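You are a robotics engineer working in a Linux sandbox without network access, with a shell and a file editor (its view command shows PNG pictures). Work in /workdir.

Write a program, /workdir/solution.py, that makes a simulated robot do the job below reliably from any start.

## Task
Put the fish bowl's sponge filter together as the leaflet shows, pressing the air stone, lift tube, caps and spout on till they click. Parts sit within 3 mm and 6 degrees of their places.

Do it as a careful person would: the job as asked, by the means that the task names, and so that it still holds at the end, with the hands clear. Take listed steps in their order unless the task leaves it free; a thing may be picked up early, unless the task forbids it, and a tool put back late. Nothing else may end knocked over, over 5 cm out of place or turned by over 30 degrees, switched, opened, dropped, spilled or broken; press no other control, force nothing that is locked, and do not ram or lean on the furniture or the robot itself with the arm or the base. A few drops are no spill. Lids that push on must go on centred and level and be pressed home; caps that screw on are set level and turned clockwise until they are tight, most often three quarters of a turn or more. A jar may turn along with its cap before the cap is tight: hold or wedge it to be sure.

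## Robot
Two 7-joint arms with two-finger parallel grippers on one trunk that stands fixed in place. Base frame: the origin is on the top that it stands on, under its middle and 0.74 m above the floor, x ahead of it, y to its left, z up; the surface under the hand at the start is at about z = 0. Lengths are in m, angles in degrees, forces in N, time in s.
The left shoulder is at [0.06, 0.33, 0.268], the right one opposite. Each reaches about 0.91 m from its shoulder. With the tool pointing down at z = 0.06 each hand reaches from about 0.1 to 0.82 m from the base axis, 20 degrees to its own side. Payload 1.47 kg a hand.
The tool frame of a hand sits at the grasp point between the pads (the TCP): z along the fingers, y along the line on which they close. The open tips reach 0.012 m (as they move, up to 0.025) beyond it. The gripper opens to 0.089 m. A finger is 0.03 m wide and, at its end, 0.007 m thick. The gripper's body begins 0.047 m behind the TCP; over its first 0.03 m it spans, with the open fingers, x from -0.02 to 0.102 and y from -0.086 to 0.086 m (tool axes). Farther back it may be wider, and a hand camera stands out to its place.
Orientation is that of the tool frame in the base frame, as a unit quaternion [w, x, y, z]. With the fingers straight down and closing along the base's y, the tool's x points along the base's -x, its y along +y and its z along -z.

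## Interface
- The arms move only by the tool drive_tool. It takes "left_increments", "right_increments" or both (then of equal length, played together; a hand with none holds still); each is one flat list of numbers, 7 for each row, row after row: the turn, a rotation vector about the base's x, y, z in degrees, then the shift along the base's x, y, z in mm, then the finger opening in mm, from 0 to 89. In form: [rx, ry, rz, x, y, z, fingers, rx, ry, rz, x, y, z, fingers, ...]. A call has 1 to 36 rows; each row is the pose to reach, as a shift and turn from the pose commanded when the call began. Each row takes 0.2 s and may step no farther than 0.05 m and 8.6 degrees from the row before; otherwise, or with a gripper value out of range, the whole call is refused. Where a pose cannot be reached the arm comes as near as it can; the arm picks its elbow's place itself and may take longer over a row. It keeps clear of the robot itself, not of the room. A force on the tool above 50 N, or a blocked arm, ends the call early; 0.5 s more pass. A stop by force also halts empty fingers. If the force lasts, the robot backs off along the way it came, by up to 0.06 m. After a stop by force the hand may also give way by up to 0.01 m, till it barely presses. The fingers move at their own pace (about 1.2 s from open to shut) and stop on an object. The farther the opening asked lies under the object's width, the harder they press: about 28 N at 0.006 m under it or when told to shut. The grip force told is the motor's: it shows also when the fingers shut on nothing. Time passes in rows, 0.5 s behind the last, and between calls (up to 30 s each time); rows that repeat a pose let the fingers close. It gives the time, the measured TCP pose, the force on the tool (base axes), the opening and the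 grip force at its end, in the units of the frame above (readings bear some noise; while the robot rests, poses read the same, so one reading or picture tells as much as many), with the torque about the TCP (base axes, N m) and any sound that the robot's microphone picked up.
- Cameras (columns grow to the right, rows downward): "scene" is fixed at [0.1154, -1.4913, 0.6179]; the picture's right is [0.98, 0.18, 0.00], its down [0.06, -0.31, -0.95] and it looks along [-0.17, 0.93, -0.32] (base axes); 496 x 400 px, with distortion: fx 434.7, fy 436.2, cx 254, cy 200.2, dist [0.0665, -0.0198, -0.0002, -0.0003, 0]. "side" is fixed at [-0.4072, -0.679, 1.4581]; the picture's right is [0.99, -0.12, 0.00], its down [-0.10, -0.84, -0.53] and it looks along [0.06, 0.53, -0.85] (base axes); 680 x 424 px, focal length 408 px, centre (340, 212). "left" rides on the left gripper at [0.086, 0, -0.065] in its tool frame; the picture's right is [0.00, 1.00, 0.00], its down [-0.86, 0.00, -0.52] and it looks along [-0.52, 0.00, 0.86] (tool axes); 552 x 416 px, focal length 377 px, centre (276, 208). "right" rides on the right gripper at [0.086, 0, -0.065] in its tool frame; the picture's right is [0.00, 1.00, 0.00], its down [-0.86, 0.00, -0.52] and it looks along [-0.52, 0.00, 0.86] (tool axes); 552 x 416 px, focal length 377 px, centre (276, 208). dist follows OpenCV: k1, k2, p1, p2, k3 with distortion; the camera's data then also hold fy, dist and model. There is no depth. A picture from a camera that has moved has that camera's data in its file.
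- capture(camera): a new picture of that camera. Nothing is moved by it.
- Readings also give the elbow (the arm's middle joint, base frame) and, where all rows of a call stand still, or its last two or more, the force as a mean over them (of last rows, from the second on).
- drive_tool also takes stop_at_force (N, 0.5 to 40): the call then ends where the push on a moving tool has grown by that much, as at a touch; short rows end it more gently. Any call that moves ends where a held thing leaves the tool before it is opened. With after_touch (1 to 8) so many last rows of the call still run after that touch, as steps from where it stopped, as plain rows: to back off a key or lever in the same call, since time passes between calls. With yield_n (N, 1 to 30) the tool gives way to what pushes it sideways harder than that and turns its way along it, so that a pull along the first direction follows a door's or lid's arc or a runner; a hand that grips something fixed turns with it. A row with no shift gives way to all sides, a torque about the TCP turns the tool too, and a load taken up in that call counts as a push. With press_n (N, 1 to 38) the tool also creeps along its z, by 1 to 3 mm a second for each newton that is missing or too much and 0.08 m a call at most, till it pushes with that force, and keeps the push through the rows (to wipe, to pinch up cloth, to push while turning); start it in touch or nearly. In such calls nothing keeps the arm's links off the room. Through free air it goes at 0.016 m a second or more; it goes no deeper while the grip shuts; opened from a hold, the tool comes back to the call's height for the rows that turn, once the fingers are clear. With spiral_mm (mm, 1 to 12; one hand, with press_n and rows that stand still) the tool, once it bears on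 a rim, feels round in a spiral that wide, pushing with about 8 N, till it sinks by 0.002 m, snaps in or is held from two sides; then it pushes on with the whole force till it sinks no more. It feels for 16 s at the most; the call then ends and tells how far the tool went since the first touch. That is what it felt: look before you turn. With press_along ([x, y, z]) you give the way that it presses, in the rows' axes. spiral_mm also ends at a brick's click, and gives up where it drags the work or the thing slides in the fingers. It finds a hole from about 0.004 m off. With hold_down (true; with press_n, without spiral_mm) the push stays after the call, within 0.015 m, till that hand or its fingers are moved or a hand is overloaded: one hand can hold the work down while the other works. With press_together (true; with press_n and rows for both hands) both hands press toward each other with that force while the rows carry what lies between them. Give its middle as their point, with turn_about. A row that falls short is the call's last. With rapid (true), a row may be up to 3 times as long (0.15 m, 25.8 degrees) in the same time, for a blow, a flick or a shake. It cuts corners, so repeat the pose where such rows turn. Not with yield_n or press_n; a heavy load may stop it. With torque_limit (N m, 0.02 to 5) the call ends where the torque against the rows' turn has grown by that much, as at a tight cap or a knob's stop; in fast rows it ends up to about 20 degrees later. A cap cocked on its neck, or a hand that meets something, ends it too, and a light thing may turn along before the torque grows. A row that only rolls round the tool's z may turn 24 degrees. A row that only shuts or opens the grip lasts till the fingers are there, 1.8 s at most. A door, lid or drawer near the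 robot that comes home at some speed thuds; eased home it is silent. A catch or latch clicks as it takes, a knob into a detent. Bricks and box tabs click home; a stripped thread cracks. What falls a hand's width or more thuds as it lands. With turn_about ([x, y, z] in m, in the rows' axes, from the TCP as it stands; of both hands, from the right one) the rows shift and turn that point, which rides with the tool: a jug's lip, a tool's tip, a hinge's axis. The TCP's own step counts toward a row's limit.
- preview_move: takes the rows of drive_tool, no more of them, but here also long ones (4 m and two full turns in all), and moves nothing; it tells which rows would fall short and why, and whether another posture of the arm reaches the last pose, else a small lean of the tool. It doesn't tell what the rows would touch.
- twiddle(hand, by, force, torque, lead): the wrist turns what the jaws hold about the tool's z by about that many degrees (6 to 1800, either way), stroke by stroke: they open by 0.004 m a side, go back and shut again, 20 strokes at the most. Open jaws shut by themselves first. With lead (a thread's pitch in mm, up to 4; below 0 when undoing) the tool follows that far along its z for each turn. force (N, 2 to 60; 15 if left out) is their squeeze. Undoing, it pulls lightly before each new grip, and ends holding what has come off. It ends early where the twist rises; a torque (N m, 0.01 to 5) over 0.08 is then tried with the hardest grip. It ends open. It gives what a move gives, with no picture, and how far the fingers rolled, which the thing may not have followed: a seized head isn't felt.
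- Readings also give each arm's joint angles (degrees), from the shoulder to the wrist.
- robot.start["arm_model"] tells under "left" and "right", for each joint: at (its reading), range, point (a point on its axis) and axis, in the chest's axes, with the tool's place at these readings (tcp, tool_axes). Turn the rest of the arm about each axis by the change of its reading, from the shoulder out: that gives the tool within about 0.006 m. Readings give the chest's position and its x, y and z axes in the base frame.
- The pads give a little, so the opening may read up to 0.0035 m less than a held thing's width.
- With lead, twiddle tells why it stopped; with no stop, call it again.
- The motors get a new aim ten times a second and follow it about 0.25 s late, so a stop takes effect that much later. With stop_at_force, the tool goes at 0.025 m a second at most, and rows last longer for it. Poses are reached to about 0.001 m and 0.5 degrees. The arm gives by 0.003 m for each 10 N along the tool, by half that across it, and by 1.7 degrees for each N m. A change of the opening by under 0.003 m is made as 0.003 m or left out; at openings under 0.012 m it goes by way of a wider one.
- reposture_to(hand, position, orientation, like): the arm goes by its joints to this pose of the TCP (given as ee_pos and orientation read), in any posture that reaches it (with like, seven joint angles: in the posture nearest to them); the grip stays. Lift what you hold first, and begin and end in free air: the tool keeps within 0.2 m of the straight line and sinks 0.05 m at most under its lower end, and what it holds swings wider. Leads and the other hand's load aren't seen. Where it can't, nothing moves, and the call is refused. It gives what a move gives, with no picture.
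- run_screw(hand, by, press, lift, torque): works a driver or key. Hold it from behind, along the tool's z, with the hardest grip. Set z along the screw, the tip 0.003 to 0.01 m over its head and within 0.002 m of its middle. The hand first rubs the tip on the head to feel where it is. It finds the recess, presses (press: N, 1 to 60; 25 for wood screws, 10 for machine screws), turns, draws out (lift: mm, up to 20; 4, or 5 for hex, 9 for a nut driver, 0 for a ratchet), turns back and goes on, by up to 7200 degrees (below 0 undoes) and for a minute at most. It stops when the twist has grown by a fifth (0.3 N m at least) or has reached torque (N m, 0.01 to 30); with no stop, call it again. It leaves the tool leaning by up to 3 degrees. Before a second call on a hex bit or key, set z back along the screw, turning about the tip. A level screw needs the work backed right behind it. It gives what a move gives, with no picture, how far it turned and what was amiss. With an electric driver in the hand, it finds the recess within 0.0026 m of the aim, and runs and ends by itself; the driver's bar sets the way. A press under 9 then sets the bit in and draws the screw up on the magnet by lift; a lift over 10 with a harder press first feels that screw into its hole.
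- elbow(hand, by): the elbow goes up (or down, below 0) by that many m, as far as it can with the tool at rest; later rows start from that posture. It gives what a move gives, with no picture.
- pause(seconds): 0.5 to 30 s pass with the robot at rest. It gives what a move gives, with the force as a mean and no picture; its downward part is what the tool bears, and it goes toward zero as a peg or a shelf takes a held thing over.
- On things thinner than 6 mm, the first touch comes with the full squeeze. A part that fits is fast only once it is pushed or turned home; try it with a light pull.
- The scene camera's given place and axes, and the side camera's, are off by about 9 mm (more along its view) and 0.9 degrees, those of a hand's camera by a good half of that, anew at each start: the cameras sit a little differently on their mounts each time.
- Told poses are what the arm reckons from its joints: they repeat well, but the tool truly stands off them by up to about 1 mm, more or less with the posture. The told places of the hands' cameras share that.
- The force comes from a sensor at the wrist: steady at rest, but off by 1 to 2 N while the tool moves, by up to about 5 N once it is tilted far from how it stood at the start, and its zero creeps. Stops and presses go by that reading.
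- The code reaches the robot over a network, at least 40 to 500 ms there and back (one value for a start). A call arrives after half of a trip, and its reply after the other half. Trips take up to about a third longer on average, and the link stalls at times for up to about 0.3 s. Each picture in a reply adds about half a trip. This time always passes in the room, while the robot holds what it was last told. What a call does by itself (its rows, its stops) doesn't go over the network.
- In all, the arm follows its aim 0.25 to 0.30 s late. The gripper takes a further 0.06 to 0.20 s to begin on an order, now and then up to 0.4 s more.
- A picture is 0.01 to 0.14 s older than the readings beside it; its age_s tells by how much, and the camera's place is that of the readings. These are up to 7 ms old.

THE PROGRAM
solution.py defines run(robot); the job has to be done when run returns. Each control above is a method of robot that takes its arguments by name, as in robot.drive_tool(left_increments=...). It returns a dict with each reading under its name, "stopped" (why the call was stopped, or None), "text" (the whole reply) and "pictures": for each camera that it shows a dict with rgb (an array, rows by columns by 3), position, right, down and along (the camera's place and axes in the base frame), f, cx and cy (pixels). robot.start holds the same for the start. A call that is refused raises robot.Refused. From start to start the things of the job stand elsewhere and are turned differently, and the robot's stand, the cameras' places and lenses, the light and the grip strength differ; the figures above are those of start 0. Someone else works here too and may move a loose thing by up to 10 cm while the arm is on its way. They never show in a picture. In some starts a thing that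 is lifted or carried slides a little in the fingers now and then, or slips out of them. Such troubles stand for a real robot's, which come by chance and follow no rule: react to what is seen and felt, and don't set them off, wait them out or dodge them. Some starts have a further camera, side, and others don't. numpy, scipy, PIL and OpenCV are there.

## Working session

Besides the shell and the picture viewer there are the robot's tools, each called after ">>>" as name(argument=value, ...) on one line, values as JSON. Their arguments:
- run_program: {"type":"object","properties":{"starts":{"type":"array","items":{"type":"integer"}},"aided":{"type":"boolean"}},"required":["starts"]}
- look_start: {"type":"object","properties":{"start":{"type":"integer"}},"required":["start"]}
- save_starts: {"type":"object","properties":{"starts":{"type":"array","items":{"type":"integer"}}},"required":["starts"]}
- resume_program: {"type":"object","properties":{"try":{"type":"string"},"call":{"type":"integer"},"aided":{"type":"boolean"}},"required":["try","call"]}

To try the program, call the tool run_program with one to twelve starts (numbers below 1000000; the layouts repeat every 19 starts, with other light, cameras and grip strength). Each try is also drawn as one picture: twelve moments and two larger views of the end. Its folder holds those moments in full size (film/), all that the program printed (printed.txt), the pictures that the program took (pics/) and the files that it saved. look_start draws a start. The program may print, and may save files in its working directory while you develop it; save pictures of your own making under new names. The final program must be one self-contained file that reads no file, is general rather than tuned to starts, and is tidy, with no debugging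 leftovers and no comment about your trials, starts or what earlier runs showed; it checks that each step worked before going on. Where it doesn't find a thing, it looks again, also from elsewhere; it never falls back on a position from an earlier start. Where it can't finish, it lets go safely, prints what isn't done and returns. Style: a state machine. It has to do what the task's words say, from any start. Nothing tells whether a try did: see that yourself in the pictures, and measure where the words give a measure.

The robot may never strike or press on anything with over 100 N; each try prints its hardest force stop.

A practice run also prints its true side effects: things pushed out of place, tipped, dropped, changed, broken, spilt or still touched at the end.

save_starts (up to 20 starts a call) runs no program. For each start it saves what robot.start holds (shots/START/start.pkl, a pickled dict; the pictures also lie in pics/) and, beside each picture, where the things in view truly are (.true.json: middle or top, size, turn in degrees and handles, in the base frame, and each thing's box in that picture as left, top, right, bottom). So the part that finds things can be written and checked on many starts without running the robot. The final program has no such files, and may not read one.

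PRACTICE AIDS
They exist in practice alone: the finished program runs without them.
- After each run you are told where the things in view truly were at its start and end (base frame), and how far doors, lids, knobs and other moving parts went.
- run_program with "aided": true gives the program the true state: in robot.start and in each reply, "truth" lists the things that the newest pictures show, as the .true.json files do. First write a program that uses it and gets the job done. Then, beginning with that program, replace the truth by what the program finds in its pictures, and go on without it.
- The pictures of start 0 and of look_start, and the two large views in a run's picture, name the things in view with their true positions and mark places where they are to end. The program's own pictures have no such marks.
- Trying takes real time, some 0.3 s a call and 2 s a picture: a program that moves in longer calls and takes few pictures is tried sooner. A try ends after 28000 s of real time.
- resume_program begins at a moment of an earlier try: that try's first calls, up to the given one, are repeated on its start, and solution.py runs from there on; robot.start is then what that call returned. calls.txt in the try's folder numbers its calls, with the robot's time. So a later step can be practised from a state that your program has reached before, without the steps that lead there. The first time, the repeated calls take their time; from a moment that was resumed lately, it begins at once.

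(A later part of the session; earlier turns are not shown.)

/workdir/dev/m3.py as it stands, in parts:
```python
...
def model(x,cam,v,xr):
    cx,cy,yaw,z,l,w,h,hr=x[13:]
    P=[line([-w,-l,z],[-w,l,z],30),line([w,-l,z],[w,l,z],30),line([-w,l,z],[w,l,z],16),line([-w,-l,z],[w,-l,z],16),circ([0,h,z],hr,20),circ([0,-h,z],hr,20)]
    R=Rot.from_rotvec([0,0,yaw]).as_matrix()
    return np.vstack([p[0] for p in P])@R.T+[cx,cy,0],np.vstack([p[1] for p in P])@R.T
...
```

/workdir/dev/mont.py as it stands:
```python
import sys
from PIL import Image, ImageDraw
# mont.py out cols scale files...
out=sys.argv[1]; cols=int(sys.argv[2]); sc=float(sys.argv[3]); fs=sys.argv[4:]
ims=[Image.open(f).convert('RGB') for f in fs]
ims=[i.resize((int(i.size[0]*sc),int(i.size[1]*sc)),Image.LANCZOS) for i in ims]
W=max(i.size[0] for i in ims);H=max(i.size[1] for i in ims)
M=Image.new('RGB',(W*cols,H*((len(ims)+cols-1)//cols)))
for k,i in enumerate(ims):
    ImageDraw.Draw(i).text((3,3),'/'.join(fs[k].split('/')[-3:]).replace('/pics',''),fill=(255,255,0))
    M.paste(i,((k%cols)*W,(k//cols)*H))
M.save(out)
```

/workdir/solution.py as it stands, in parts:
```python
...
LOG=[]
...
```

View /workdir/pics/a.png

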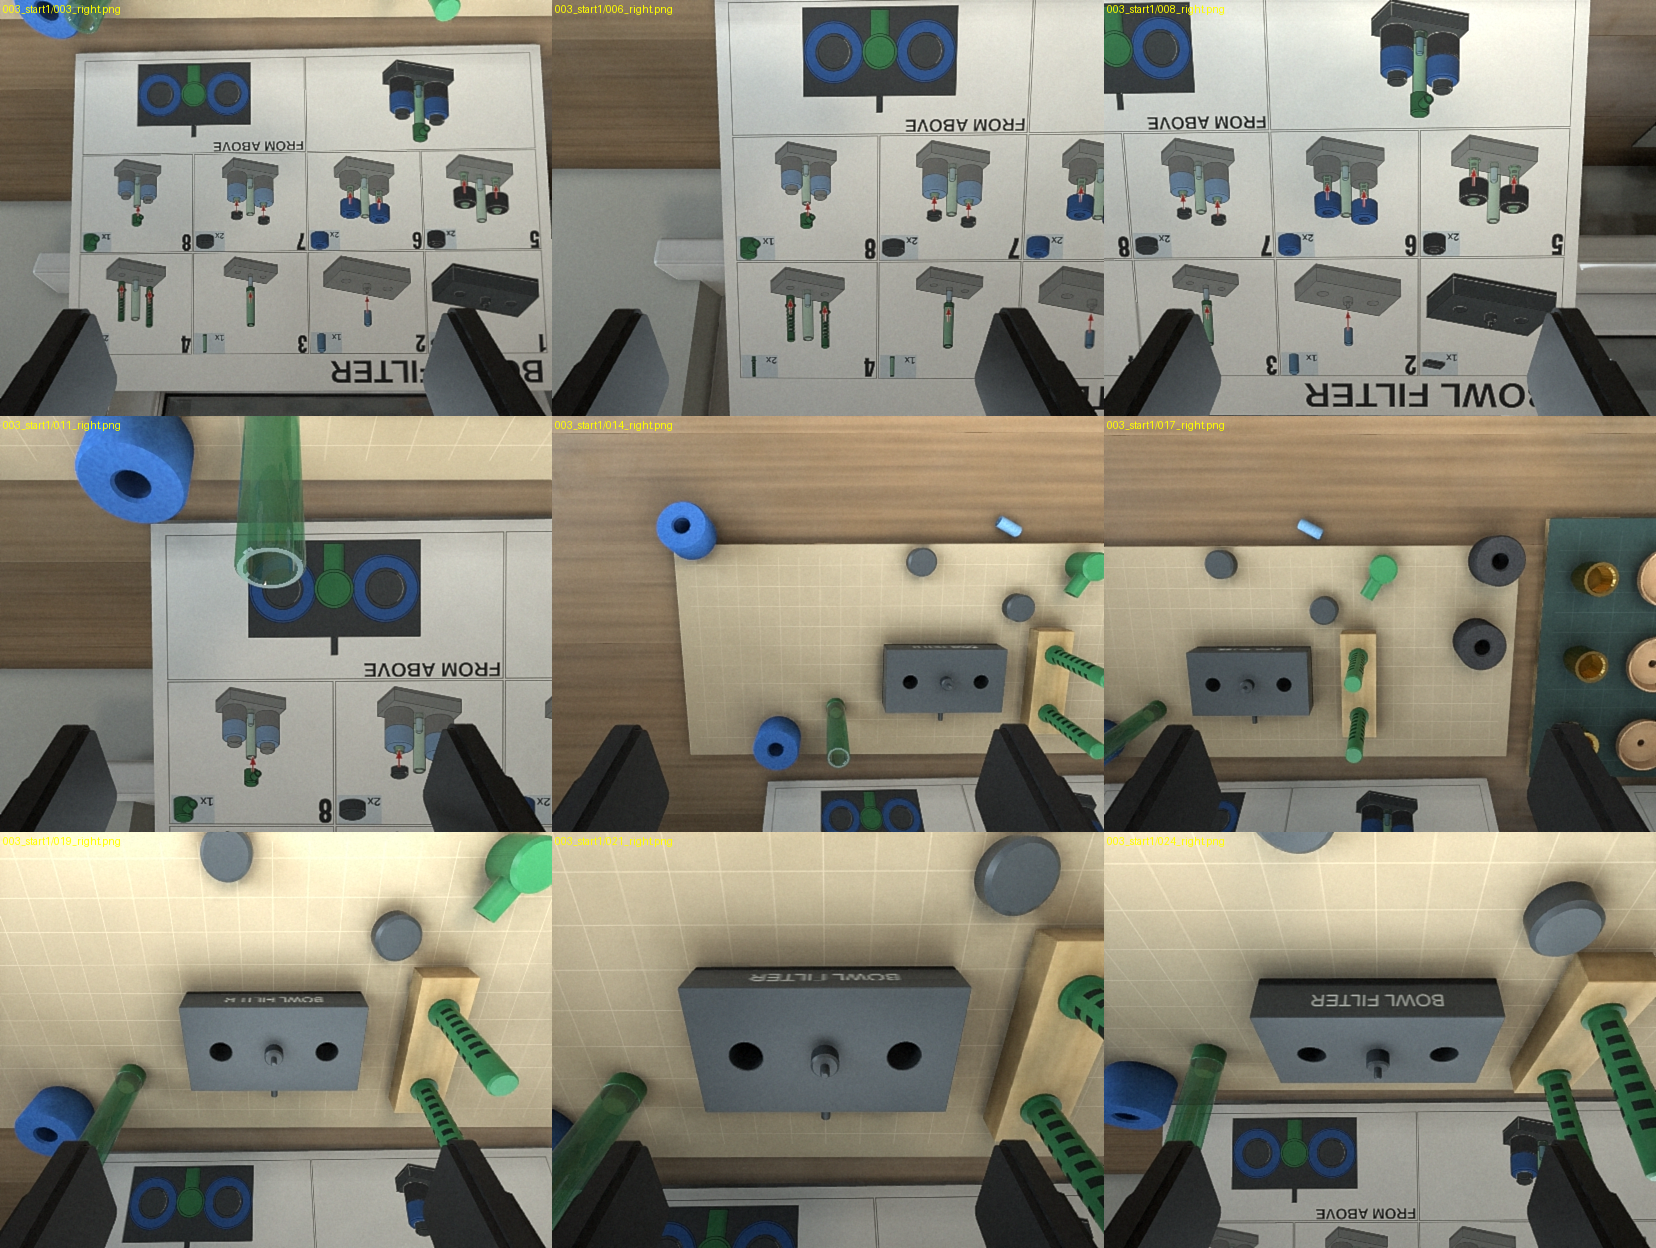

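```bash
mkdir -p /workdir/src && cd /workdir/src && cat > p0_geometry.py <<'E'
"""Puts the fish bowl's sponge filter together, as a state machine.

The hand cameras find the parts by colour and measure them by their outlines. Each part is
gripped, stood up or laid anew where its lie needs that, led onto its seat by feel, pressed till
it clicks and then checked in a picture. Lengths are in metres and angles in degrees; the sizes
of shapes are written in millimetres.
"""
import itertools
from dataclasses import dataclass, field
from enum import Enum, auto
from functools import lru_cache

import cv2
import numpy as np
from scipy.spatial import ConvexHull
from scipy.spatial.transform import Rotation

MM = 0.001
X, Y, Z = np.eye(3)
TOOL_DOWN = np.diag([-1.0, 1.0, -1.0])


class Trouble(Exception):
    """A step did not go as planned."""


# ---------------------------------------------------------------- geometry

def norm(v):
    return float(np.linalg.norm(v))


def unit(v):
    return np.asarray(v, float) / max(norm(v), 1e-12)


def level(v):
    return np.array([v[0], v[1], 0.0])


def heading(v):
    return float(np.degrees(np.arctan2(v[1], v[0])))


def toward(degrees):
    return np.array([np.cos(np.radians(degrees)), np.sin(np.radians(degrees)), 0.0])


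def wrap(degrees):
    return (degrees + 180) % 360 - 180


def angle(a, b):
    return float(np.degrees(np.arccos(np.clip(unit(a) @ unit(b), -1, 1))))


def turn(vector):
    """The rotation matrix of a rotation vector."""
    return cv2.Rodrigues(np.radians(np.asarray(vector, float)))[0]


def turn_vector(matrix):
    return Rotation.from_matrix(matrix).as_rotvec(degrees=True)


def swing(a, b):
    """The rotation vector of the shortest turn from direction a to direction b."""
    return unit(np.cross(a, b)) * angle(a, b)


class Pose:
    def __init__(self, position=(0, 0, 0), axes=np.eye(3)):
        self.p = np.array(position, float)
        self.R = np.array(axes, float)

    def __matmul__(self, other):
        if isinstance(other, Pose):
            return Pose(self.R @ other.p + self.p, self.R @ other.R)
        return np.asarray(other) @ self.R.T + self.p

    @property
    def axis(self):
        return self.R[:, 2]

    def inverse(self):
        return Pose(-self.R.T @ self.p, self.R.T)

    def shifted(self, shift):
        return Pose(self.p + shift, self.R)

    def turned(self, vector, about):
        matrix = turn(vector)
        return Pose(about + matrix @ (self.p - about), matrix @ self.R)

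    def blend(self, other, share):
        vector = turn_vector(other.R @ self.R.T)
        return Pose(self.p + share * (other.p - self.p), turn(share * vector) @ self.R)


class Solid:
    """A convex body, kept as its corners and as the planes of its faces."""

    def __init__(self, corners):
        self.corners = np.asarray(corners, float)
        self.planes = np.unique(ConvexHull(self.corners).equations.round(6), axis=0)
        self.middle = self.corners.mean(0)
        self.radius = np.linalg.norm(self.corners - self.middle, axis=1).max()

    def crossing(self, origins, directions):
        """Where lines enter and leave the body, as multiples of their directions."""
        room = -(origins @ self.planes[:, :3].T + self.planes[:, 3])
        speed = directions @ self.planes[:, :3].T
        speed = np.where(np.abs(speed) < 1e-9, 1e-9, speed)
        steps = room / speed
        return (np.where(speed < 0, steps, -np.inf).max(-1),
                np.where(speed > 0, steps, np.inf).min(-1))

    def skin(self, spacing):
        """Points all over the body's surface."""
        low, high = self.corners.min(0), self.corners.max(0)
        ticks = [np.linspace(a + 1e-5, b - 1e-5, int((b - a) / spacing) + 2) for a, b in zip(low, high)]
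        points = []
        for k, direction in enumerate(np.eye(3)):
            grid = np.array(list(itertools.product(*ticks[:k], [0.0], *ticks[k + 1:])))
            enter, leave = self.crossing(grid, direction)
            hit = enter < leave
            points += [grid[hit] + steps[hit, None] * direction for steps in (enter, leave)]
        return np.vstack(points)


def circle(radius, height, count=32):
    angles = np.arange(count) * 2 * np.pi / count
    return np.c_[radius * np.cos(angles), radius * np.sin(angles), np.full(count, float(height))] * MM


def drum(*rings, frame=Pose()):
    """A round body from its rings (radius, height)."""
    return Solid(frame @ np.vstack([circle(1.003 * r, z) for r, z in rings]))


def block(xs, ys, zs):
    return Solid(np.array(list(itertools.product(xs, ys, zs))) * MM)


def sideways(height):
    """The frame of a pipe that points along x at this height."""
    return Pose([0, 0, height * MM], turn(90 * Y))


# ---------------------------------------------------------------- the kit

@dataclass(eq=False)
class Kind:
    """A sort of thing. Its z runs up its axis, from the end that is lowest once it is fitted."""
    name: str
    colour: str
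    solids: list
    radius: float = 0.0
    length: float = 0.0
    mouths: list = field(default_factory=list)
    socket: float = 0.0
    stands: bool = True

    def __post_init__(self):
        self.corners = np.vstack([solid.corners for solid in self.solids])
        self.middle = self.length / 2 * Z


@dataclass(eq=False)
class Thing:
    kind: Kind
    pose: Pose

    @property
    def middle(self):
        return self.pose @ self.kind.middle

    @property
    def corners(self):
        return self.pose @ self.kind.corners


def sponge(name, colour):
    return Kind(name, colour, [drum((21, 0), (22.5, 1.5), (22.5, 29.5), (21, 31))], 0.0225, 0.031)


BOARD_TOP = 0.009
HOLE_Y = 0.034
FOOT = Kind("foot", "dark",
            [block((-32, 32), (-57, 57), (0, 24)), drum((5.9, 24), (5.9, 31.5)),
             drum((2, 31.5), (2, 38)), drum((2.2, 32), (2.2, 44), frame=sideways(12))],
            0.032, 0.024, mouths=[circle(7.1, 24) + side * HOLE_Y * Y for side in (-1, 1)])
STONE = Kind("air stone", "pale", [drum((5, 0), (5, 21.5), (4, 22.5))], 0.005, 0.0225, socket=0.0022)
LIFT = Kind("lift tube", "clear", [drum((9.2, 8), (9.2, 98)), drum((9.5, 0), (9.5, 8))],
            0.0092, 0.098, stands=False)
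STRAINER = Kind("strainer tube", "green",
                [drum((7, 20), (7, 91)), drum((9.5, 18), (9.5, 20)), drum((6.7, 0), (6.7, 18))],
                0.007, 0.091, stands=False)
COARSE = sponge("coarse sponge", "dark")
FINE = sponge("fine sponge", "blue")
CAP = Kind("cap", "dark", [drum((13.4, 0), (13.4, 11.3), (11.7, 13))], 0.0134, 0.013, socket=0.007)
SPOUT = Kind("spout", "green",
             [drum((12.8, 0), (12.8, 26.2), (11, 28)), drum((6.5, 11), (6.5, 30), frame=sideways(18))],
             0.0128, 0.028, socket=0.009)

BOARD = Kind("board", "board", [block((-110, 110), (-260, 260), (0, 9))])
RACK = Kind("rack", "board", [block((-52, 52), (-17, 17), (0, 18))])
PEG = Kind("peg", "board", [drum((7, 0), (7, 15))])
LEAFLET = Kind("leaflet", "paper",
               [Solid([[x, y, z] for x, z in ((0, 0), (0.193, 0.265), (0.193, 0)) for y in (0, 1)])])
MAST = Kind("mast", "dark", [drum((68, 0), (68, 1000))])
ARM_BASE = Kind("arm base", "paper", [drum((70, 0), (70, 1000))])


# ---------------------------------------------------------------- the gripper's shape

def tip_reach(width):
    """How far the finger tips stand out beyond the TCP at this opening."""
    return float(np.sqrt(0.055 ** 2 - (width / 2 - 0.008935) ** 2) - 0.030039)


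@lru_cache(maxsize=None)
def finger_solids(width_mm):
    tip, half = tip_reach(width_mm * MM) / MM, width_mm / 2
    pad = [(15, 0, -42), (15, 0, -2), (12, 0, 0), (12, 7, 0), (15, 12, -8), (15, 13, -42)]
    link = [(15, 0, -42), (15, 16, -42), (15, 46, -70), (15, 46, -88), (15, 0, -88)]
    return [Solid(np.array([(front * x, side * (half + y), tip + z) for x, y, z in outline
                            for front in (-1, 1)]) * MM)
            for outline in (pad, link) for side in (-1, 1)]


@lru_cache(maxsize=None)
def body_skin():
    body = [block((-24, 24), (-55, 55), (-75, -42)), block((-39, 39), (-55, 55), (-150, -70)),
            block((30, 112), (-17, 17), (-100, -56)), drum((50, -290), (50, -150))]
    return np.vstack([solid.skin(0.012) for solid in body])


@lru_cache(maxsize=None)
def hand_skin(width_mm):
    """Points all over the hand, in the tool's frame."""
    pads, links = finger_solids(width_mm)[:2], finger_solids(width_mm)[2:]
    return np.vstack([solid.skin(0.005) for solid in pads] + [solid.skin(0.01) for solid in links]
                     + [body_skin()])


@lru_cache(maxsize=None)
def kind_skin(kind):
    return np.vstack([solid.skin(0.005) for solid in kind.solids])


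class Relief:
    """A map of how high things stand on the table."""
    CELL = 0.002
    CORNER = np.array([-0.2, -0.9])
    SHAPE = (550, 900)

    def __init__(self, things, ground=None):
        self.heights = np.zeros(self.SHAPE, np.float32) if ground is None else ground.copy()
        self.grown = {}
        for thing in things:
            for solid in thing.kind.solids:
                self.add(solid, thing.pose)

    @classmethod
    def cells(cls, points):
        index = np.rint((points[..., :2] - cls.CORNER) / cls.CELL).astype(int)
        return np.clip(index[..., 0], 0, cls.SHAPE[0] - 1), np.clip(index[..., 1], 0, cls.SHAPE[1] - 1)

    @classmethod
    def places(cls, rows, columns):
        return np.stack([cls.CORNER[0] + rows * cls.CELL, cls.CORNER[1] + columns * cls.CELL,
                         np.zeros(np.shape(rows))], -1)

    def add(self, solid, pose):
        rows, columns = self.cells(pose @ solid.corners)
        window = np.s_[rows.min():rows.max() + 1, columns.min():columns.max() + 1]
        back = pose.inverse()
        enter, leave = solid.crossing(back @ self.places(*np.mgrid[window]), back.R @ Z)
        self.heights[window] = np.maximum(self.heights[window], np.where(enter < leave, leave, 0))

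    def under(self, points, margin=0.0):
        """The greatest height within a margin round each point."""
        size = 2 * int(round(margin / self.CELL)) + 1
        if size not in self.grown:
            disc = cv2.getStructuringElement(cv2.MORPH_ELLIPSE, (size, size))
            self.grown[size] = cv2.dilate(self.heights, disc)
        return self.grown[size][self.cells(points)]

    def gap(self, points, margin=0.0):
        """How far the points stay above everything within a margin round them."""
        return float((points[:, 2] - self.under(points, margin)).min())


E
cat > p1_motion.py <<'E'
# ---------------------------------------------------------------- the arms

class Chain:
    """An arm's joints, to tell which poses it takes with its elbow up."""

    def __init__(self, model, chest):
        self.at = np.array(model["at"], float)
        self.limits = np.array(model["range"], float)
        self.points = chest @ np.array(model["point"], float)
        self.axes = np.array([chest.R @ unit(axis) for axis in model["axis"]])
        self.tool = chest @ Pose(model["tcp"], np.array(model["tool_axes"], float).T)
        self.shoulder = self.points[0]

    def forward(self, joints):
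        """The tool's pose, with a point on each joint's axis and that axis."""
        matrix, shift, points, axes = np.eye(3), np.zeros(3), [], []
        for point, axis, change in zip(self.points, self.axes, joints - self.at):
            points.append(matrix @ point + shift)
            axes.append(matrix @ axis)
            matrix = matrix @ turn(axis * change)
            shift = points[-1] - matrix @ point
        return Pose(shift, matrix) @ self.tool, np.array(points), np.array(axes)

    def solve(self, goal):
        """Joint angles for the pose, well inside their ranges, or None."""
        wrist = goal.p - 0.25 * goal.axis - self.shoulder
        joints = np.array([heading(wrist) * np.sign(self.axes[0, 2]), 0, 0, 110, 0, 70, 0.0])
        pose, _, axes = self.forward(joints)
        aligned = turn(swing(pose.axis, goal.axis)) @ pose.R
        joints[6] = turn_vector(goal.R @ aligned.T) @ goal.axis * np.sign(axes[6] @ pose.axis)
        free = [0, 1, 3, 4, 5, 6]
        for _ in range(25):
            pose, points, axes = self.forward(joints)
            error = np.r_[goal.p - pose.p, 0.3 * np.radians(turn_vector(goal.R @ pose.R.T))]
            if norm(error) < 0.001:
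                joints[6] = wrap(joints[6])
                inside = (joints > self.limits[:, 0] + 8) & (joints < self.limits[:, 1] - 8)
                return joints if inside.all() and joints[3] > 25 else None
            slopes = np.c_[np.cross(axes, pose.p - points), 0.3 * axes][free].T
            step = np.degrees(np.linalg.solve(slopes.T @ slopes + 1e-4 * np.eye(6), slopes.T @ error))
            joints[free] += step * min(1, 25 / np.abs(step).max())
        return None

    def strain(self, joints):
        """How awkward a posture is: stretched, folded, or with the wrist straight or twisted."""
        return (max(0, 60 - joints[3]) / 12 + max(0, joints[3] - 150) / 15 + max(0, 30 - joints[5]) / 8
                + max(0, joints[5] - 125) / 15 + max(0, abs(joints[4]) - 60) / 25
                + max(0, abs(joints[6]) - 135) / 20)

    def forearm_gap(self, joints, relief):
        points = self.forward(joints)[1]
        line = points[5] + np.linspace(0, 0.5, 4)[:, None] * (points[3] - points[5])
        return relief.gap(line, 0.05) - 0.075


class Rig:
    """The robot with its newest readings and the sounds that it has heard."""

    def __init__(self, robot):
        self.robot = robot
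        self.readings = dict(robot.start)
        self.sounds = []

    def call(self, control, **arguments):
        try:
            reply = getattr(self.robot, control)(**arguments)
        except self.robot.Refused as refusal:
            raise Trouble(f"{control} was refused: {refusal}") from refusal
        if control not in ("capture", "preview_move"):
            self.readings.update(reply)
        if reply.get("heard"):
            self.sounds.append(str(reply["heard"]))
        return reply

    def clicks(self):
        return sum("snap" in sound or "click" in sound for sound in self.sounds)


def lean_and_yaw(axes):
    """Splits a tool's orientation into a lean from straight down and a turn about the vertical."""
    lean = swing(-Z, axes[:, 2])
    return lean, heading((turn(-lean) @ axes @ TOOL_DOWN)[:, 0])


def tool_axes(yaw, lean=(0, 0, 0)):
    return turn(lean) @ turn(yaw * Z) @ TOOL_DOWN


def spaced(path, step, degrees=8.0, ease=True):
    """Rows along a path of poses that keep to a step and, if eased, start and end slowly."""
    lengths = [max(norm(b.p - a.p) / step, norm(turn_vector(b.R @ a.R.T)) / degrees, 1e-9)
               for a, b in zip(path, path[1:])]
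    marks = np.r_[0, np.cumsum(lengths)]
    count = int(np.ceil(marks[-1]))
    speeds = np.r_[0.3, 0.7, np.ones(max(0, count - 2)), 0.7, 0.3] if ease else np.ones(count)
    rows = []
    for mark in np.cumsum(speeds) / speeds.sum() * marks[-1]:
        k = min(np.searchsorted(marks, mark, "right"), len(lengths)) - 1
        rows.append(path[k].blend(path[k + 1], min(1.0, (mark - marks[k]) / lengths[k])))
    return rows


class Hand:
    """One arm with its gripper and its camera."""
    OPEN = 0.088
    MARGIN = 0.014
    CEILING = 0.42

    def __init__(self, rig, name):
        start = rig.robot.start
        self.rig, self.name = rig, name
        self.chain = Chain(start["arm_model"][name],
                           Pose(start["chest position"], np.array(start["chest axes"], float).T))
        self.side = float(np.sign(self.chain.shoulder[1]))
        self.told_mount = self.pose.inverse() @ camera_pose(start["pictures"][name])
        self.mount = self.told_mount
        self.calibrated = False
        self.tint = None
        self.opening = self.OPEN
        self.load = None

    def reading(self, key):
        return self.rig.readings[f"{self.name}_{key}"]

    @property
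    def pose(self):
        w, x, y, z = self.reading("orientation")
        return Pose(self.reading("ee_pos"), Rotation.from_quat([x, y, z, w]).as_matrix())

    @property
    def joints(self):
        return np.array(self.reading("joint angles"), float)

    @property
    def width(self):
        return float(self.reading("gripper_width"))

    @property
    def force(self):
        return np.array(self.reading("force"), float)

    def skin(self, opening=None):
        """Points all over the hand and what it holds, in the tool's frame."""
        points = hand_skin(round((self.width if opening is None else opening) / MM))
        if self.load is None:
            return points
        return np.vstack([points, self.load.pose @ kind_skin(self.load.kind)])

    def increments(self, rows, origin):
        values = [[*turn_vector(row.R @ origin.R.T), *(row.p - origin.p) / MM, self.opening / MM]
                  for row in rows]
        return {f"{self.name}_increments": [float(value) for row in values for value in row]}

    def drive(self, rows, **options):
        """Plays poses, reckoned from the measured one. Tells whether all of them were reached."""
        origin = self.pose
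        for first in range(0, len(rows), 36):
            batch = rows[first:first + 36]
            reply = self.rig.call("drive_tool", **self.increments(batch, origin), **options)
            if reply["stopped"] or "out of reach" in reply["text"]:
                return False
            origin = batch[-1]
        return True

    def can_follow(self, rows):
        picks = np.unique(np.linspace(0, len(rows) - 1, 36).round().astype(int))
        try:
            reply = self.rig.call("preview_move", **self.increments([rows[k] for k in picks], self.pose))
        except Trouble:
            return False
        return "fall short" not in reply["text"]

    def move(self, goal, step=0.02, **options):
        """A straight move."""
        guarded = "stop_at_force" in options
        return self.drive(spaced([self.pose, goal], step, ease=not guarded), **options)

    def settle(self, goal):
        """Takes out what is left between the measured pose and the goal."""
        for _ in range(2):
            pose = self.pose
            if norm(goal.p - pose.p) < 0.0003 and norm(turn_vector(goal.R @ pose.R.T)) < 0.3:
                return
            self.drive(spaced([pose, goal], 0.005, ease=False) + [goal])

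    def fingers(self, opening):
        self.opening = float(np.clip(opening, 0, self.OPEN))
        self.drive([self.pose] * 3)

    def routes(self, goal, joints):
        """Paths to a pose, the wrist turning the way that it has room for."""
        start = self.pose
        (lean0, yaw0), (lean1, yaw1) = lean_and_yaw(start.R), lean_and_yaw(goal.R)
        bearing = heading(goal.p - self.chain.shoulder) - heading(start.p - self.chain.shoulder)
        roll = (joints[6] - self.joints[6]) * self.side + wrap(bearing)
        middle = (start.p + goal.p) / 2
        open_air = np.array([np.clip(middle[0], 0.27, 0.33), np.clip(middle[1], -0.15, 0.15), middle[2]])
        for sweep in sorted(wrap(yaw1 - yaw0) + np.array([-360, 0, 360]), key=lambda s: abs(s - roll))[:2]:
            for stops in ([(start.p, 0), (goal.p, 1)],
                          [(start.p, 0), (open_air, 0.5), (goal.p, 1)],
                          [(start.p, 0), (open_air, 0), (open_air, 1), (goal.p, 1)]):
                path = []
                for (a, share_a), (b, share_b) in zip(stops, stops[1:]):
                    count = 2 + int(max(norm(b - a) / 0.01, abs(sweep * (share_b - share_a)) / 5,
                                        norm(lean1 - lean0) / 3))
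                    for k in np.linspace(0, 1, count):
                        share = share_a + k * (share_b - share_a)
                        path.append(Pose(a + k * (b - a),
                                         tool_axes(yaw0 + share * sweep, lean0 + share * (lean1 - lean0))))
                yield path

    def raised(self, path, relief):
        """The path, lifted over all that stands under it; None where it can't be."""
        skin = np.vstack([self.skin(), self.skin(self.opening)[::3]])
        needed = np.array([pose.p[2] + max(0, self.MARGIN - relief.gap(pose @ skin, self.MARGIN))
                           for pose in path])
        if needed.max() > max(self.CEILING, path[0].p[2], path[-1].p[2]) + 0.001:
            return None
        needed = cv2.dilate(needed[:, None], np.ones((5, 1)))[:, 0]
        heights = np.minimum(np.maximum.accumulate(needed), np.maximum.accumulate(needed[::-1])[::-1])
        return [path[0]] + [pose.shifted((z - pose.p[2]) * Z) for pose, z in zip(path, heights)] + [path[-1]]

    def travel(self, goal, relief):
        """Goes to a pose in free air, over the top of all that is in the way."""
        joints = self.chain.solve(goal)
        if joints is None:
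            raise Trouble(f"the {self.name} arm does not reach there")
        if self.load is None and abs(self.joints[2]) > 45:
            self.unwind(goal, relief)
        for attempt in range(2):
            for route in self.routes(goal, joints):
                path = self.raised(route, relief)
                if path is None:
                    continue
                rows = spaced(path, 0.04 if self.load is None else 0.025)
                if self.can_follow(rows):
                    if not self.drive(rows + [goal]):
                        raise Trouble(f"the {self.name} arm was stopped on its way")
                    return
            if attempt == 0:
                self.unwind(goal, relief)
        raise Trouble(f"the {self.name} arm finds no way there")

    def unwind(self, goal, relief):
        """Rises into the open and takes a fresh posture there, turned like the goal."""
        start = self.pose
        spot = np.array([0.3, np.clip(start.p[1], -0.3, 0.3), 0.33])
        for axes in (start.R, tool_axes(lean_and_yaw(start.R)[1])):
            path = self.raised([start.blend(Pose(spot, axes), k) for k in np.linspace(0, 1, 25)], relief)
            if path is not None and self.can_follow(spaced(path, 0.04)):
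                self.drive(spaced(path, 0.04))
                break
        if self.pose.p[2] < 0.28:
            raise Trouble(f"the {self.name} arm can't get into the open")
        spot[1] = np.clip(goal.p[1] * self.side, -0.1, 0.3) * self.side
        for yaw in (lean_and_yaw(goal.R)[1], 90 * self.side):
            fresh = Pose(spot, tool_axes(yaw))
            joints = self.chain.solve(fresh)
            if joints is not None:
                x, y, z, w = Rotation.from_matrix(fresh.R).as_quat()
                self.rig.call("reposture_to", hand=self.name, position=spot.tolist(),
                              orientation=[float(v) for v in (w, x, y, z)], like=joints.tolist())
                return

    def view_pose(self, target, distance, bearing, slant):
        """The tool's pose that has the camera look at a target from a bearing, slanted from above."""
        along = -(np.sin(np.radians(slant)) * toward(bearing) + np.cos(np.radians(slant)) * Z)
        right = toward(bearing - 90)
        camera = Pose(target - distance * along, np.c_[right, np.cross(along, right), along])
        return camera @ self.mount.inverse()

    def look(self):
        return View(self.rig.call("capture", camera=self.name)["pictures"][self.name], self)


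E
cat > /workdir/dev/collect.py <<'E'
import pickle
def camera_pose(picture):
    u, _, v = np.linalg.svd(np.array([picture[key] for key in ("right", "down", "along")], float).T)
    return Pose(picture["position"], u @ v)
def run(robot):
    rig=Rig(robot); R=Hand(rig,'right'); L=Hand(rig,'left'); LOG=[]; truth={}
    def shot(h,tag):
        o=rig.call('capture',camera=h.name)
        LOG.append(dict(tag=tag,hand=h.name,pic=o['pictures'][h.name],truth=o['truth'],width=h.width,mount=(h.told_mount.p,h.told_mount.R),joints=h.joints))
        for t in o['truth']:
            if 'size' in t: truth[(t['name'],tuple(t['centre']))]=t
    fixed=[Thing(MAST,Pose())]+[Thing(ARM_BASE,Pose(level(h.chain.shoulder))) for h in (L,R)]
    blind=Relief(fixed,np.full(Relief.SHAPE,0.2,np.float32))
    def go(h,g,rel):
        t=rig.readings['time']; h.travel(g,rel); q=h.chain.solve(g)
        print('go %.0fs err %.1f'%(rig.readings['time']-t,norm(h.pose.p-g.p)/MM),h.joints.round().astype(int).tolist(),q.round().astype(int).tolist(),file=out)
    out=open('moves.txt','w')
    go(L,Pose([0.27,0.52,0.40],tool_axes(45)),blind)
    for y,ty in((-0.2,-0.22),(0.0,0.02),(0.17,0.26)):
        tgt=np.array([0.32,ty,0]); g=R.view_pose(tgt,0.46,0,0); g=g.turned(X*np.degrees(np.arctan2(ty-y,0.46)),tgt)
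        go(R,g,blind); shot(R,'survey')
    T=list(truth.values()); foot=[t for t in T if t['name']=='filter foot'][0]; fx,fy=foot['centre'][0]-0.006,foot['centre'][1]
    lf=[t for t in T if t['name']=='filter leaflet'][0]
    things=fixed+[Thing(BOARD,Pose([fx-0.02,fy,0])),Thing(FOOT,Pose([fx,fy,.009])),Thing(LEAFLET,Pose([lf['centre'][0]-0.105,lf['centre'][1]-0.22,0]))]
    things+=[Thing(LIFT,Pose([*t['centre'][:2],.009])) for t in T if 'tube' in t['name']]
    g=np.full(Relief.SHAPE,0.04,np.float32); g[:,Relief.cells(np.array([0,fy+.44]))[1]:]=0.15
    rel=Relief(things,g)
    def views(tgt,d,bearings,tag,slant=31):
        for b in bearings:
            for db,dd in itertools.product((0,25,-25,50,-50),(0,.04,.08)):
                p=R.view_pose(np.array(tgt),d+dd,b+db,slant); q=R.chain.solve(p)
                if q is not None and R.chain.strain(q)<2.5 and rel.gap(p@R.skin(),.014)>.014:
                    try: go(R,p,rel); shot(R,tag)
                    except Trouble as e: print(tag,e)
                    break
            else: print('no view',tag,np.round(tgt,2),b)
    views([fx,fy,.033],0.21,(0,70,150),'foot'); views([fx,fy,.033],0.30,(-90,),'foot',20)
    for k,t in enumerate(sorted([t for t in T if any(n in t['name'] for n in('sponge','cap','spout','stone','tube'))],key=lambda t:t['centre'][1])):
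        c=list(t['centre'])
        if 'tube' in t['name']: c[2]=.09
        bs=(0,120)
        if t['tilt']>80: bs=(t['yaw'],t['yaw']+90,t['yaw']+180,t['yaw']-90)
        elif k%2: bs=bs[::-1]
        views(c,0.19,bs,t['name']+' %d'%k)
    pickle.dump(LOG,open('log.pkl','wb')); out.close(); print('time',rig.readings['time'])
E
cd /workdir; cat src/p0_geometry.py src/p1_motion.py dev/collect.py > solution.py; python3 - <<'E'
import pickle,time,numpy as np
from solution import *
class R: start=pickle.load(open('shots/0/start.pkl','rb'))
rig=Rig(R); 
for n in('right','left'):
    h=Hand(rig,n); print(h.told_mount.p,h.chain.forward(h.joints)[0].p,h.pose.p,len(h.skin()))
    for p,y in(([.3,-.1,.25],-250),([.3,-.1,.25],-20),([.14,-.16,.04],-90),([.17,.263,.04],-170),([.27,.52,.4],45),([.27,-.52,.4],-45),([.4,.28,.03],-90)):
        t=time.time(); q=h.chain.solve(Pose(p,tool_axes(y))); print(p,y,None if q is None else q.round(),round(time.time()-t,4))
h=Hand(rig,'right')
for y,ty in((-0.2,-0.22),(0.0,0.02),(0.17,0.26)):
    tgt=np.array([0.32,ty,0]); g=h.view_pose(tgt,0.46,0,0); g=g.turned(X*np.degrees(np.arctan2(ty-y,0.46)),tgt); print(g.p,(g@h.mount).p,lean_and_yaw(g.R),h.chain.solve(g))
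E
```

```text
[ 0.08737163  0.0003     -0.06427487] [ 0.44889477 -0.27797957  0.26428003] [ 0.4484 -0.278   0.264 ] 2476
[0.3, -0.1, 0.25] -250 [ 44. -28.   0. 140.  -0.  68. 114.] 0.0017
[0.3, -0.1, 0.25] -20 [  44.  -28.    0.  140.   -0.   68. -116.] 0.0012
[0.14, -0.16, 0.04] -90 None 0.0011
[0.17, 0.263, 0.04] -170 [80. 39.  0. 94.  0. 47. 70.] 0.0011
[0.27, 0.52, 0.4] 45 None 0.0073
[0.27, -0.52, 0.4] -45 None 0.0011
[0.4, 0.28, 0.03] -90 [ 61.  61.   0.  56.  -0.  63. -29.] 0.0014
[ 0.0875 -0.0005 -0.0648] [0.43162578 0.16745217 0.29510596] [0.4316 0.1677 0.2952] 2476
[0.3, -0.1, 0.25] -250 [ 61.   3.   0. 109.  -0.  67.  -9.] 0.0008
[0.3, -0.1, 0.25] -20 [  61.    3.    0.  109.   -0.   67. -139.] 0.0007
[0.14, -0.16, 0.04] -90 None 0.0011
[0.17, 0.263, 0.04] -170 None 0.002
[0.27, 0.52, 0.4] 45 None 0.0011
[0.27, -0.52, 0.4] -45 None 0.0069
[0.4, 0.28, 0.03] -90 [  8.   1.   0. 155.  -0.  24.  98.] 0.0018
[ 0.27842968 -0.20421834  0.35946876] [ 0.32       -0.20001888  0.45956583] (array([ -2.43660418, -31.13469344,   0.        ]), -179.39985541778807) [ 54.17048061 -64.90401124   0.         149.25864947 -26.79538161
  79.38538926  54.7870429 ]
[0.27842968 0.00452293 0.35948201] [3.20000000e-01 1.88768329e-05 4.59565833e-01] (array([  2.04271661, -31.13153024,   0.        ]), 179.21330393755807) [ 72.15052726 -27.11850882   0.         128.38385043 -31.00146004
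  69.27193829  81.73012045]
[0.27842968 0.19106095 0.35314906] [0.32       0.17167466 0.45144062] (array([  9.75750322, -31.29545031,   0.        ]), 176.81539030680457) [ 77.10316558   2.68002158   0.         101.7725829  -32.09433983
  61.73963221  92.35699721]
```

```bash
cd /workdir; python3 - <<'E'
import re
s=open('src/p1_motion.py').read()
s=s.replace('''        """Joint angles for the pose, well inside their ranges, or None."""
        wrist = goal.p - 0.25 * goal.axis - self.shoulder
        joints = np.array([heading(wrist) * np.sign(self.axes[0, 2]), 0, 0, 110, 0, 70, 0.0])
''','''        """Joint angles for the pose, well inside their ranges, or None."""
        wrist = goal.p - 0.25 * goal.axis - self.shoulder
        for swivel in (0, -35, -60) if norm(wrist) < 0.3 else (0,):
            joints = self.converge(goal, heading(wrist) * np.sign(self.axes[0, 2]), swivel)
            if joints is not None:
                return joints
        return None

    def converge(self, goal, bearing, swivel):
        joints = np.array([bearing - swivel, 0, swivel, 110, 0, 70, 0.0])
''')
s=s.replace("+ max(0, abs(joints[6]) - 135) / 20)","+ max(0, abs(joints[6]) - 135) / 20 + abs(joints[2]) / 30)")
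open('src/p1_motion.py','w').write(s)
E
sed -i 's/tool_axes(45)/tool_axes(120)/' dev/collect.py; cat src/p0_geometry.py src/p1_motion.py dev/collect.py > solution.py; python3 - <<'E'
import pickle,time,numpy as np
from solution import *
class R: start=pickle.load(open('shots/0/start.pkl','rb'))
rig=Rig(R); h=Hand(rig,'right')
h.chain.limits[:]=[-400,400]
for p in ([.14,-.16,.04],[.18,-.163,.02],[.189,-.195,.03],[.227,-.249,.02]):
  for sw in(0,-35,-60,35,60,-90):
    g=Pose(p,tool_axes(-90)); q=h.chain.converge(g,heading(g.p-h.chain.shoulder),sw); print(p,sw,None if q is None else q.round())
print(Hand(rig,'left').chain.solve(Pose([.27,.52,.4],tool_axes(120))))
E
```

```text
[0.14, -0.16, 0.04] 0 [ 65. -39.   0. 185.  -0.  34. -25.]
[0.14, -0.16, 0.04] -35 [ 83. -41. -35. 183. -37.  38.  -4.]
[0.14, -0.16, 0.04] -60 [100. -52. -60. 181. -61.  52.  11.]
[0.14, -0.16, 0.04] 35 [ 47. -41.  35. 183.  37.  38. -46.]
[0.14, -0.16, 0.04] 60 [ 30. -52.  60. 181.  61.  52. -61.]
[0.14, -0.16, 0.04] -90 [ 116. -114.  -90.  178.  -91.  114.   24.]
[0.18, -0.163, 0.02] 0 [ 54. -23.   0. 182.   0.  21. -36.]
[0.18, -0.163, 0.02] -35 [ 75. -25. -35. 180. -35.  25. -14.]
[0.18, -0.163, 0.02] -60 [ 93. -32. -60. 178. -57.  33.  -0.]
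[0.18, -0.163, 0.02] 35 [ 34. -25.  35. 180.  35.  25. -57.]
[0.18, -0.163, 0.02] 60 [ 16. -32.  60. 178.  57.  33. -71.]
[0.18, -0.163, 0.02] -90 [110. -88. -90. 175. -90.  88.  14.]
[0.189, -0.195, 0.03] 0 [ 46. -35.   0. 186.  -0.  29. -44.]
[0.189, -0.195, 0.03] -35 [ 64. -37. -35. 184. -38.  34. -22.]
[0.189, -0.195, 0.03] -60 [ 80. -46. -60. 181. -61.  46.  -8.]
[0.189, -0.195, 0.03] 35 [ 29. -37.  35. 184.  38.  34. -65.]
[0.189, -0.195, 0.03] 60 [ 13. -46.  60. 181.  61.  46. -79.]
[0.189, -0.195, 0.03] -90 [  95. -101.  -90.  179.  -90.  101.    4.]
[0.227, -0.249, 0.02] 0 [ 26. -31.   0. 186.  -0.  24. -64.]
[0.227, -0.249, 0.02] -35 [ 43. -32. -35. 184. -39.  28. -42.]
[0.227, -0.249, 0.02] -60 [ 59. -40. -60. 182. -62.  39. -29.]
[0.227, -0.249, 0.02] 35 [  9. -32.  35. 184.  39.  28. -86.]
[0.227, -0.249, 0.02] 60 [ -7. -40.  60. 182.  62.  39. -99.]
[0.227, -0.249, 0.02] -90 [ 74. -89. -90. 179. -90.  89. -17.]
[-4.21481575e+01 -3.53017699e+01  0.00000000e+00  1.19963844e+02
 -1.99793761e-03  9.53336844e+01 -1.02168982e+02]
```

```bash
cd /workdir; python3 - <<'E'
s=open('src/p1_motion.py').read()
a=s.index("        for swivel in (0, -35"); b=s.index("        pose, _, axes = self.forward(joints)")
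s=s[:a]+"        joints = np.array([heading(wrist) * np.sign(self.axes[0, 2]), 0, 0, 110, 0, 70, 0.0])\n"+s[b:]
s=s.replace(" + abs(joints[2]) / 30)",")")
s=s.replace("(joints > self.limits[:, 0] + 8) & (joints < self.limits[:, 1] - 8)","(joints > self.limits[:, 0] + 5) & (joints < self.limits[:, 1] - 5)")
s=s.replace("max(0, joints[3] - 150) / 15","max(0, joints[3] - 160) / 10")
open('src/p1_motion.py','w').write(s)
s=open('dev/collect.py').read()
s=s.replace("def views(tgt,d,bearings,tag,slant=31):","def views(tgt,d,bearings,tag,slant=31,R=R):")
s=s.replace("    pickle.dump(LOG","""    go(R,Pose([0.27,-0.52,0.40],tool_axes(-120)),rel)
    views([fx,fy,.033],0.21,(0,-70,-150),'foot',R=L); views([fx,fy,.033],0.30,(90,),'foot',20,R=L)
    pickle.dump(LOG""")
open('dev/collect.py','w').write(s)
E
cat src/p0_geometry.py src/p1_motion.py dev/collect.py > solution.py
```

```text
(no output)
```

>>> run_program(starts=[0], aided=true)

```text
start 0: the program crashed; ended at 23 s after 14 calls; force stops 0; side effects: none; picture: runs/011_start0/film.png
truly, at the start (base frame, m): strainer tube middle [0.365, 0.13, 0.055], turned -90.0 degrees; coarse filter sponge middle [0.265, 0.26, 0.025], turned -8.0 degrees; fine filter sponge middle [0.435, -0.252, 0.016], turned -29.0 degrees; strainer tube middle [0.305, 0.13, 0.055], turned -90.0 degrees; coarse filter sponge middle [0.19, 0.21, 0.022], turned -113.0 degrees; fine filter sponge middle [0.182, 0.002, 0.02], turned 103.0 degrees; lift tube middle [0.365, -0.08, 0.058], turned -90.0 degrees; filter spout middle [0.169, -0.091, 0.011], turned -115.0 degrees; strainer cap middle [0.328, 0.297, 0.016], turned 123.0 degrees; strainer cap middle [0.248, -0.149, 0.016], turned -167.0 degrees; filter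 leaflet middle [0.549, 0.078, 0.133], turned -88.0 degrees; filter foot middle [0.336, 0.025, 0.028], turned -90.0 degrees; candle cup middle [0.39, 0.345, 0.026], turned -90.0 degrees; beige work board middle [0.31, 0.025, 0.014], turned -90.0 degrees; candle cup middle [0.31, 0.345, 0.026], turned -90.0 degrees; drip dish middle [0.4, 0.42, 0.016], turned -90.0 degrees
truly, at the end (base frame, m): strainer tube middle [0.365, 0.13, 0.055], turned -90.0 degrees; coarse filter sponge middle [0.265, 0.26, 0.025], turned -8.0 degrees; fine filter sponge middle [0.435, -0.252, 0.016], turned -29.0 degrees; strainer tube middle [0.305, 0.13, 0.055], turned -90.0 degrees; coarse filter sponge middle [0.19, 0.21, 0.022], turned -113.0 degrees; fine filter sponge middle [0.182, 0.002, 0.02], turned 103.0 degrees; lift tube middle [0.365, -0.08, 0.058], turned -90.0 degrees; filter spout middle [0.169, -0.091, 0.011], turned -115.0 degrees; strainer cap middle [0.328, 0.297, 0.016], turned 123.0 degrees; strainer cap middle [0.248, -0.149, 0.016], turned -167.0 degrees; cream candle middle [0.22, 0.498, 0.059], turned -90.0 degrees; green candle middle [0.22, 0.543, 0.059], turned -90.0 degrees; pink candle middle [0.22, 0.588, 0.059], turned -90.0 degrees; candle cup middle [0.31, 0.345, 0.026], turned -90.0 degrees; candle cup middle [0.23, 0.345, 0.026], turned -90.0 degrees; filter foot middle [0.336, 0.025, 0.028], turned -90.0 degrees
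Traceback (most recent call last):
  File "solution.py", line 592, in run
    lf=[t for t in T if t['name']=='filter leaflet'][0]
       ~~~~~~~~~~~~~~~~~~~~~~~~~~~~~~~~~~~~~~~~~~~~~^^^
IndexError: list index out of range
```

```bash
cd /workdir; python3 - <<'E'
s=open('dev/collect.py').read()
s=s.replace("    lf=[t for t in T if t['name']=='filter leaflet'][0]\n","")
s=s.replace("Pose([lf['centre'][0]-0.105,lf['centre'][1]-0.22,0])","Pose([fx+.105,fy-.29,0])")
s=s.replace("truth={}","truth={(t['name'],tuple(t['centre'])):t for t in robot.start['truth'] if 'size' in t}")
s=s.replace("    pickle.dump(LOG","    LOG[0]['all']=list(truth.values())\n    pickle.dump(LOG")
open('dev/collect.py','w').write(s)
E
cat src/p0_geometry.py src/p1_motion.py dev/collect.py > solution.py; cat runs/011_start0/moves.txt; python3 dev/mont.py pics/a.png 3 1 $(ls runs/011_start0/pics/0*right.png | tail -3)
```

```text
go 5s err 0.3 [-4, -40, -23, 119, -14, 98, -84] [-42, -35, 0, 120, 0, 95, -102]
go 10s err 0.6 [27, -68, 13, 151, -7, 72, 34] [54, -65, 0, 149, -27, 79, 55]
go 4s err 0.6 [18, -39, 40, 130, 0, 61, 56] [72, -27, 0, 128, -31, 69, 82]
go 4s err 1.1 [-29, -12, 99, 103, -18, 57, 84] [77, 3, 0, 102, -32, 62, 92]
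```

View /workdir/pics/a.png

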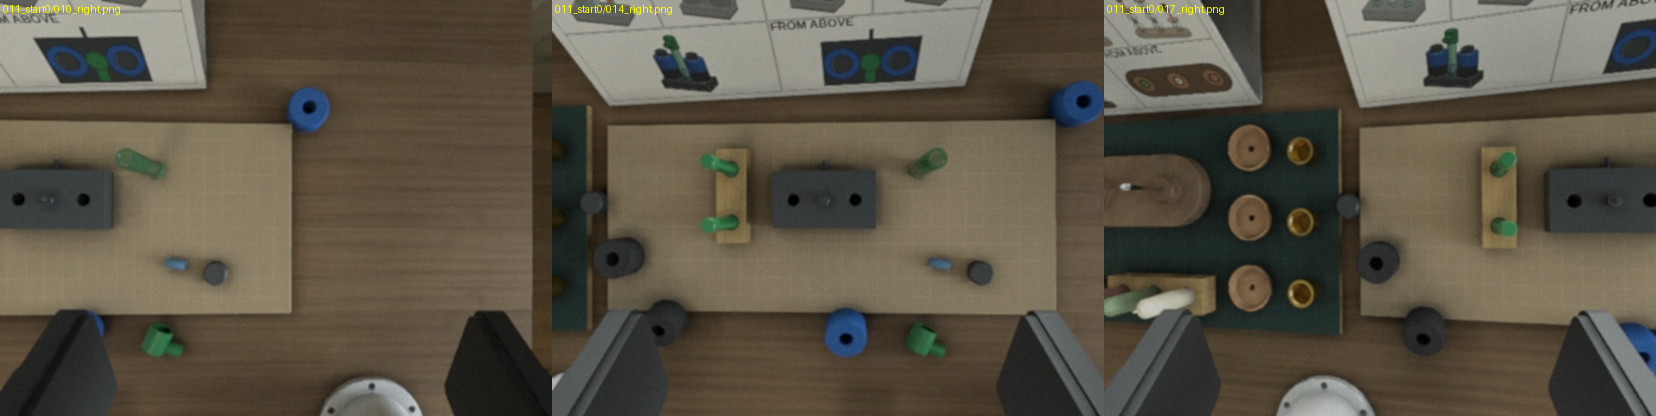

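View /workdir/runs/011_start0/film.png

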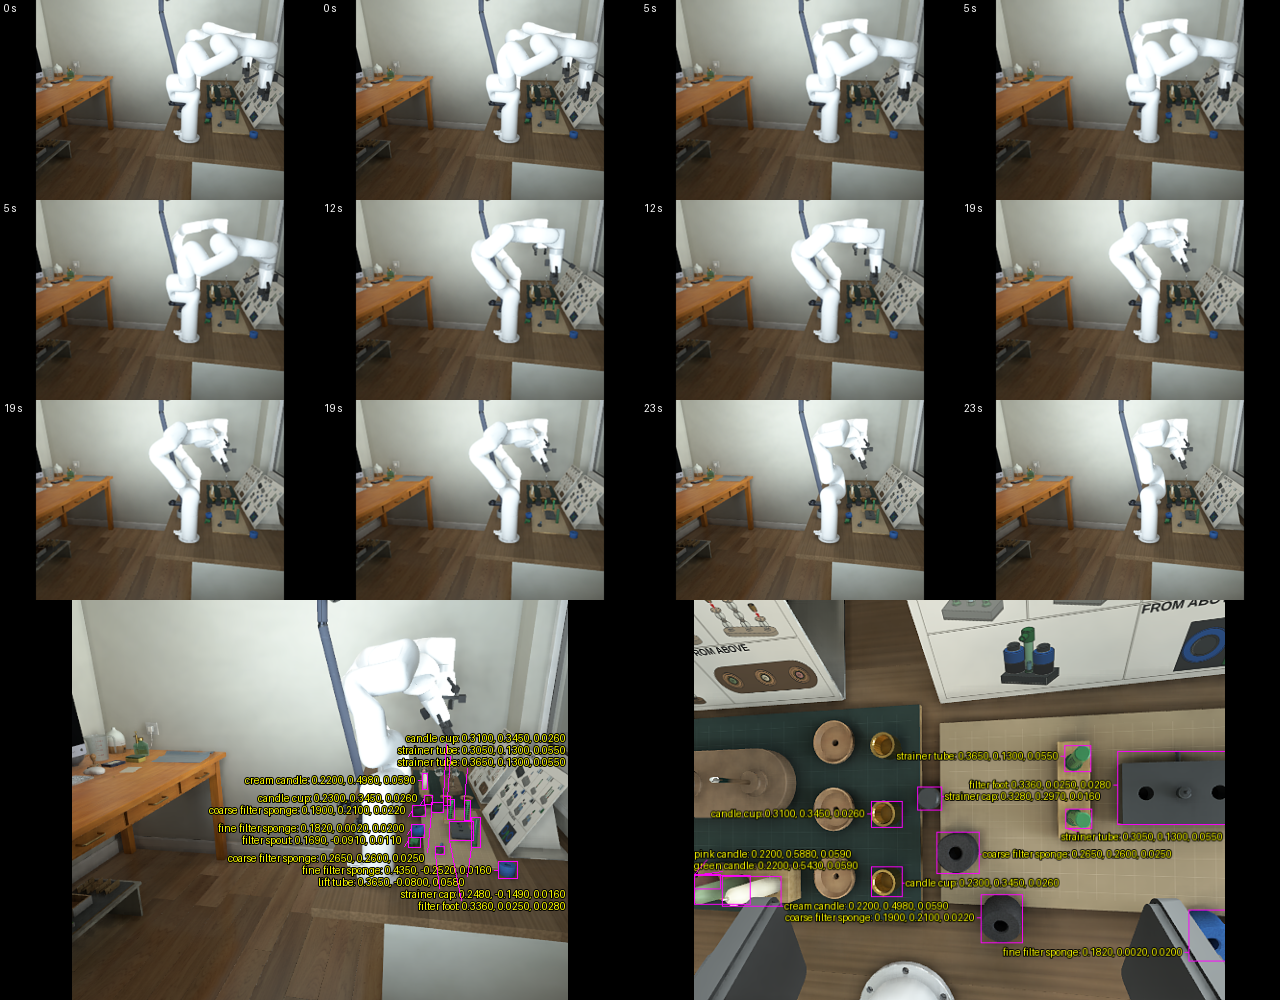

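```bash
cd /workdir; python3 - <<'E'
s=open('src/p1_motion.py').read()
s=s.replace("if self.load is None and abs(self.joints[2]) > 45:","if self.load is None and self.contorted():")
s=s.replace('''    def unwind(self''','''    def contorted(self):
        """Whether the elbow has drifted far aside, or a joint close to its end."""
        joints, upright = self.joints, self.chain.solve(self.pose)
        if upright is None or np.abs(joints[[0, 2, 4]]).max() > 140:
            return upright is not None
        return norm(self.chain.forward(joints)[1][3] - self.chain.forward(upright)[1][3]) > 0.17

    def unwind(self''')
open('src/p1_motion.py','w').write(s)
E
cat src/p0_geometry.py src/p1_motion.py dev/collect.py > solution.py
```

```text
(no output)
```

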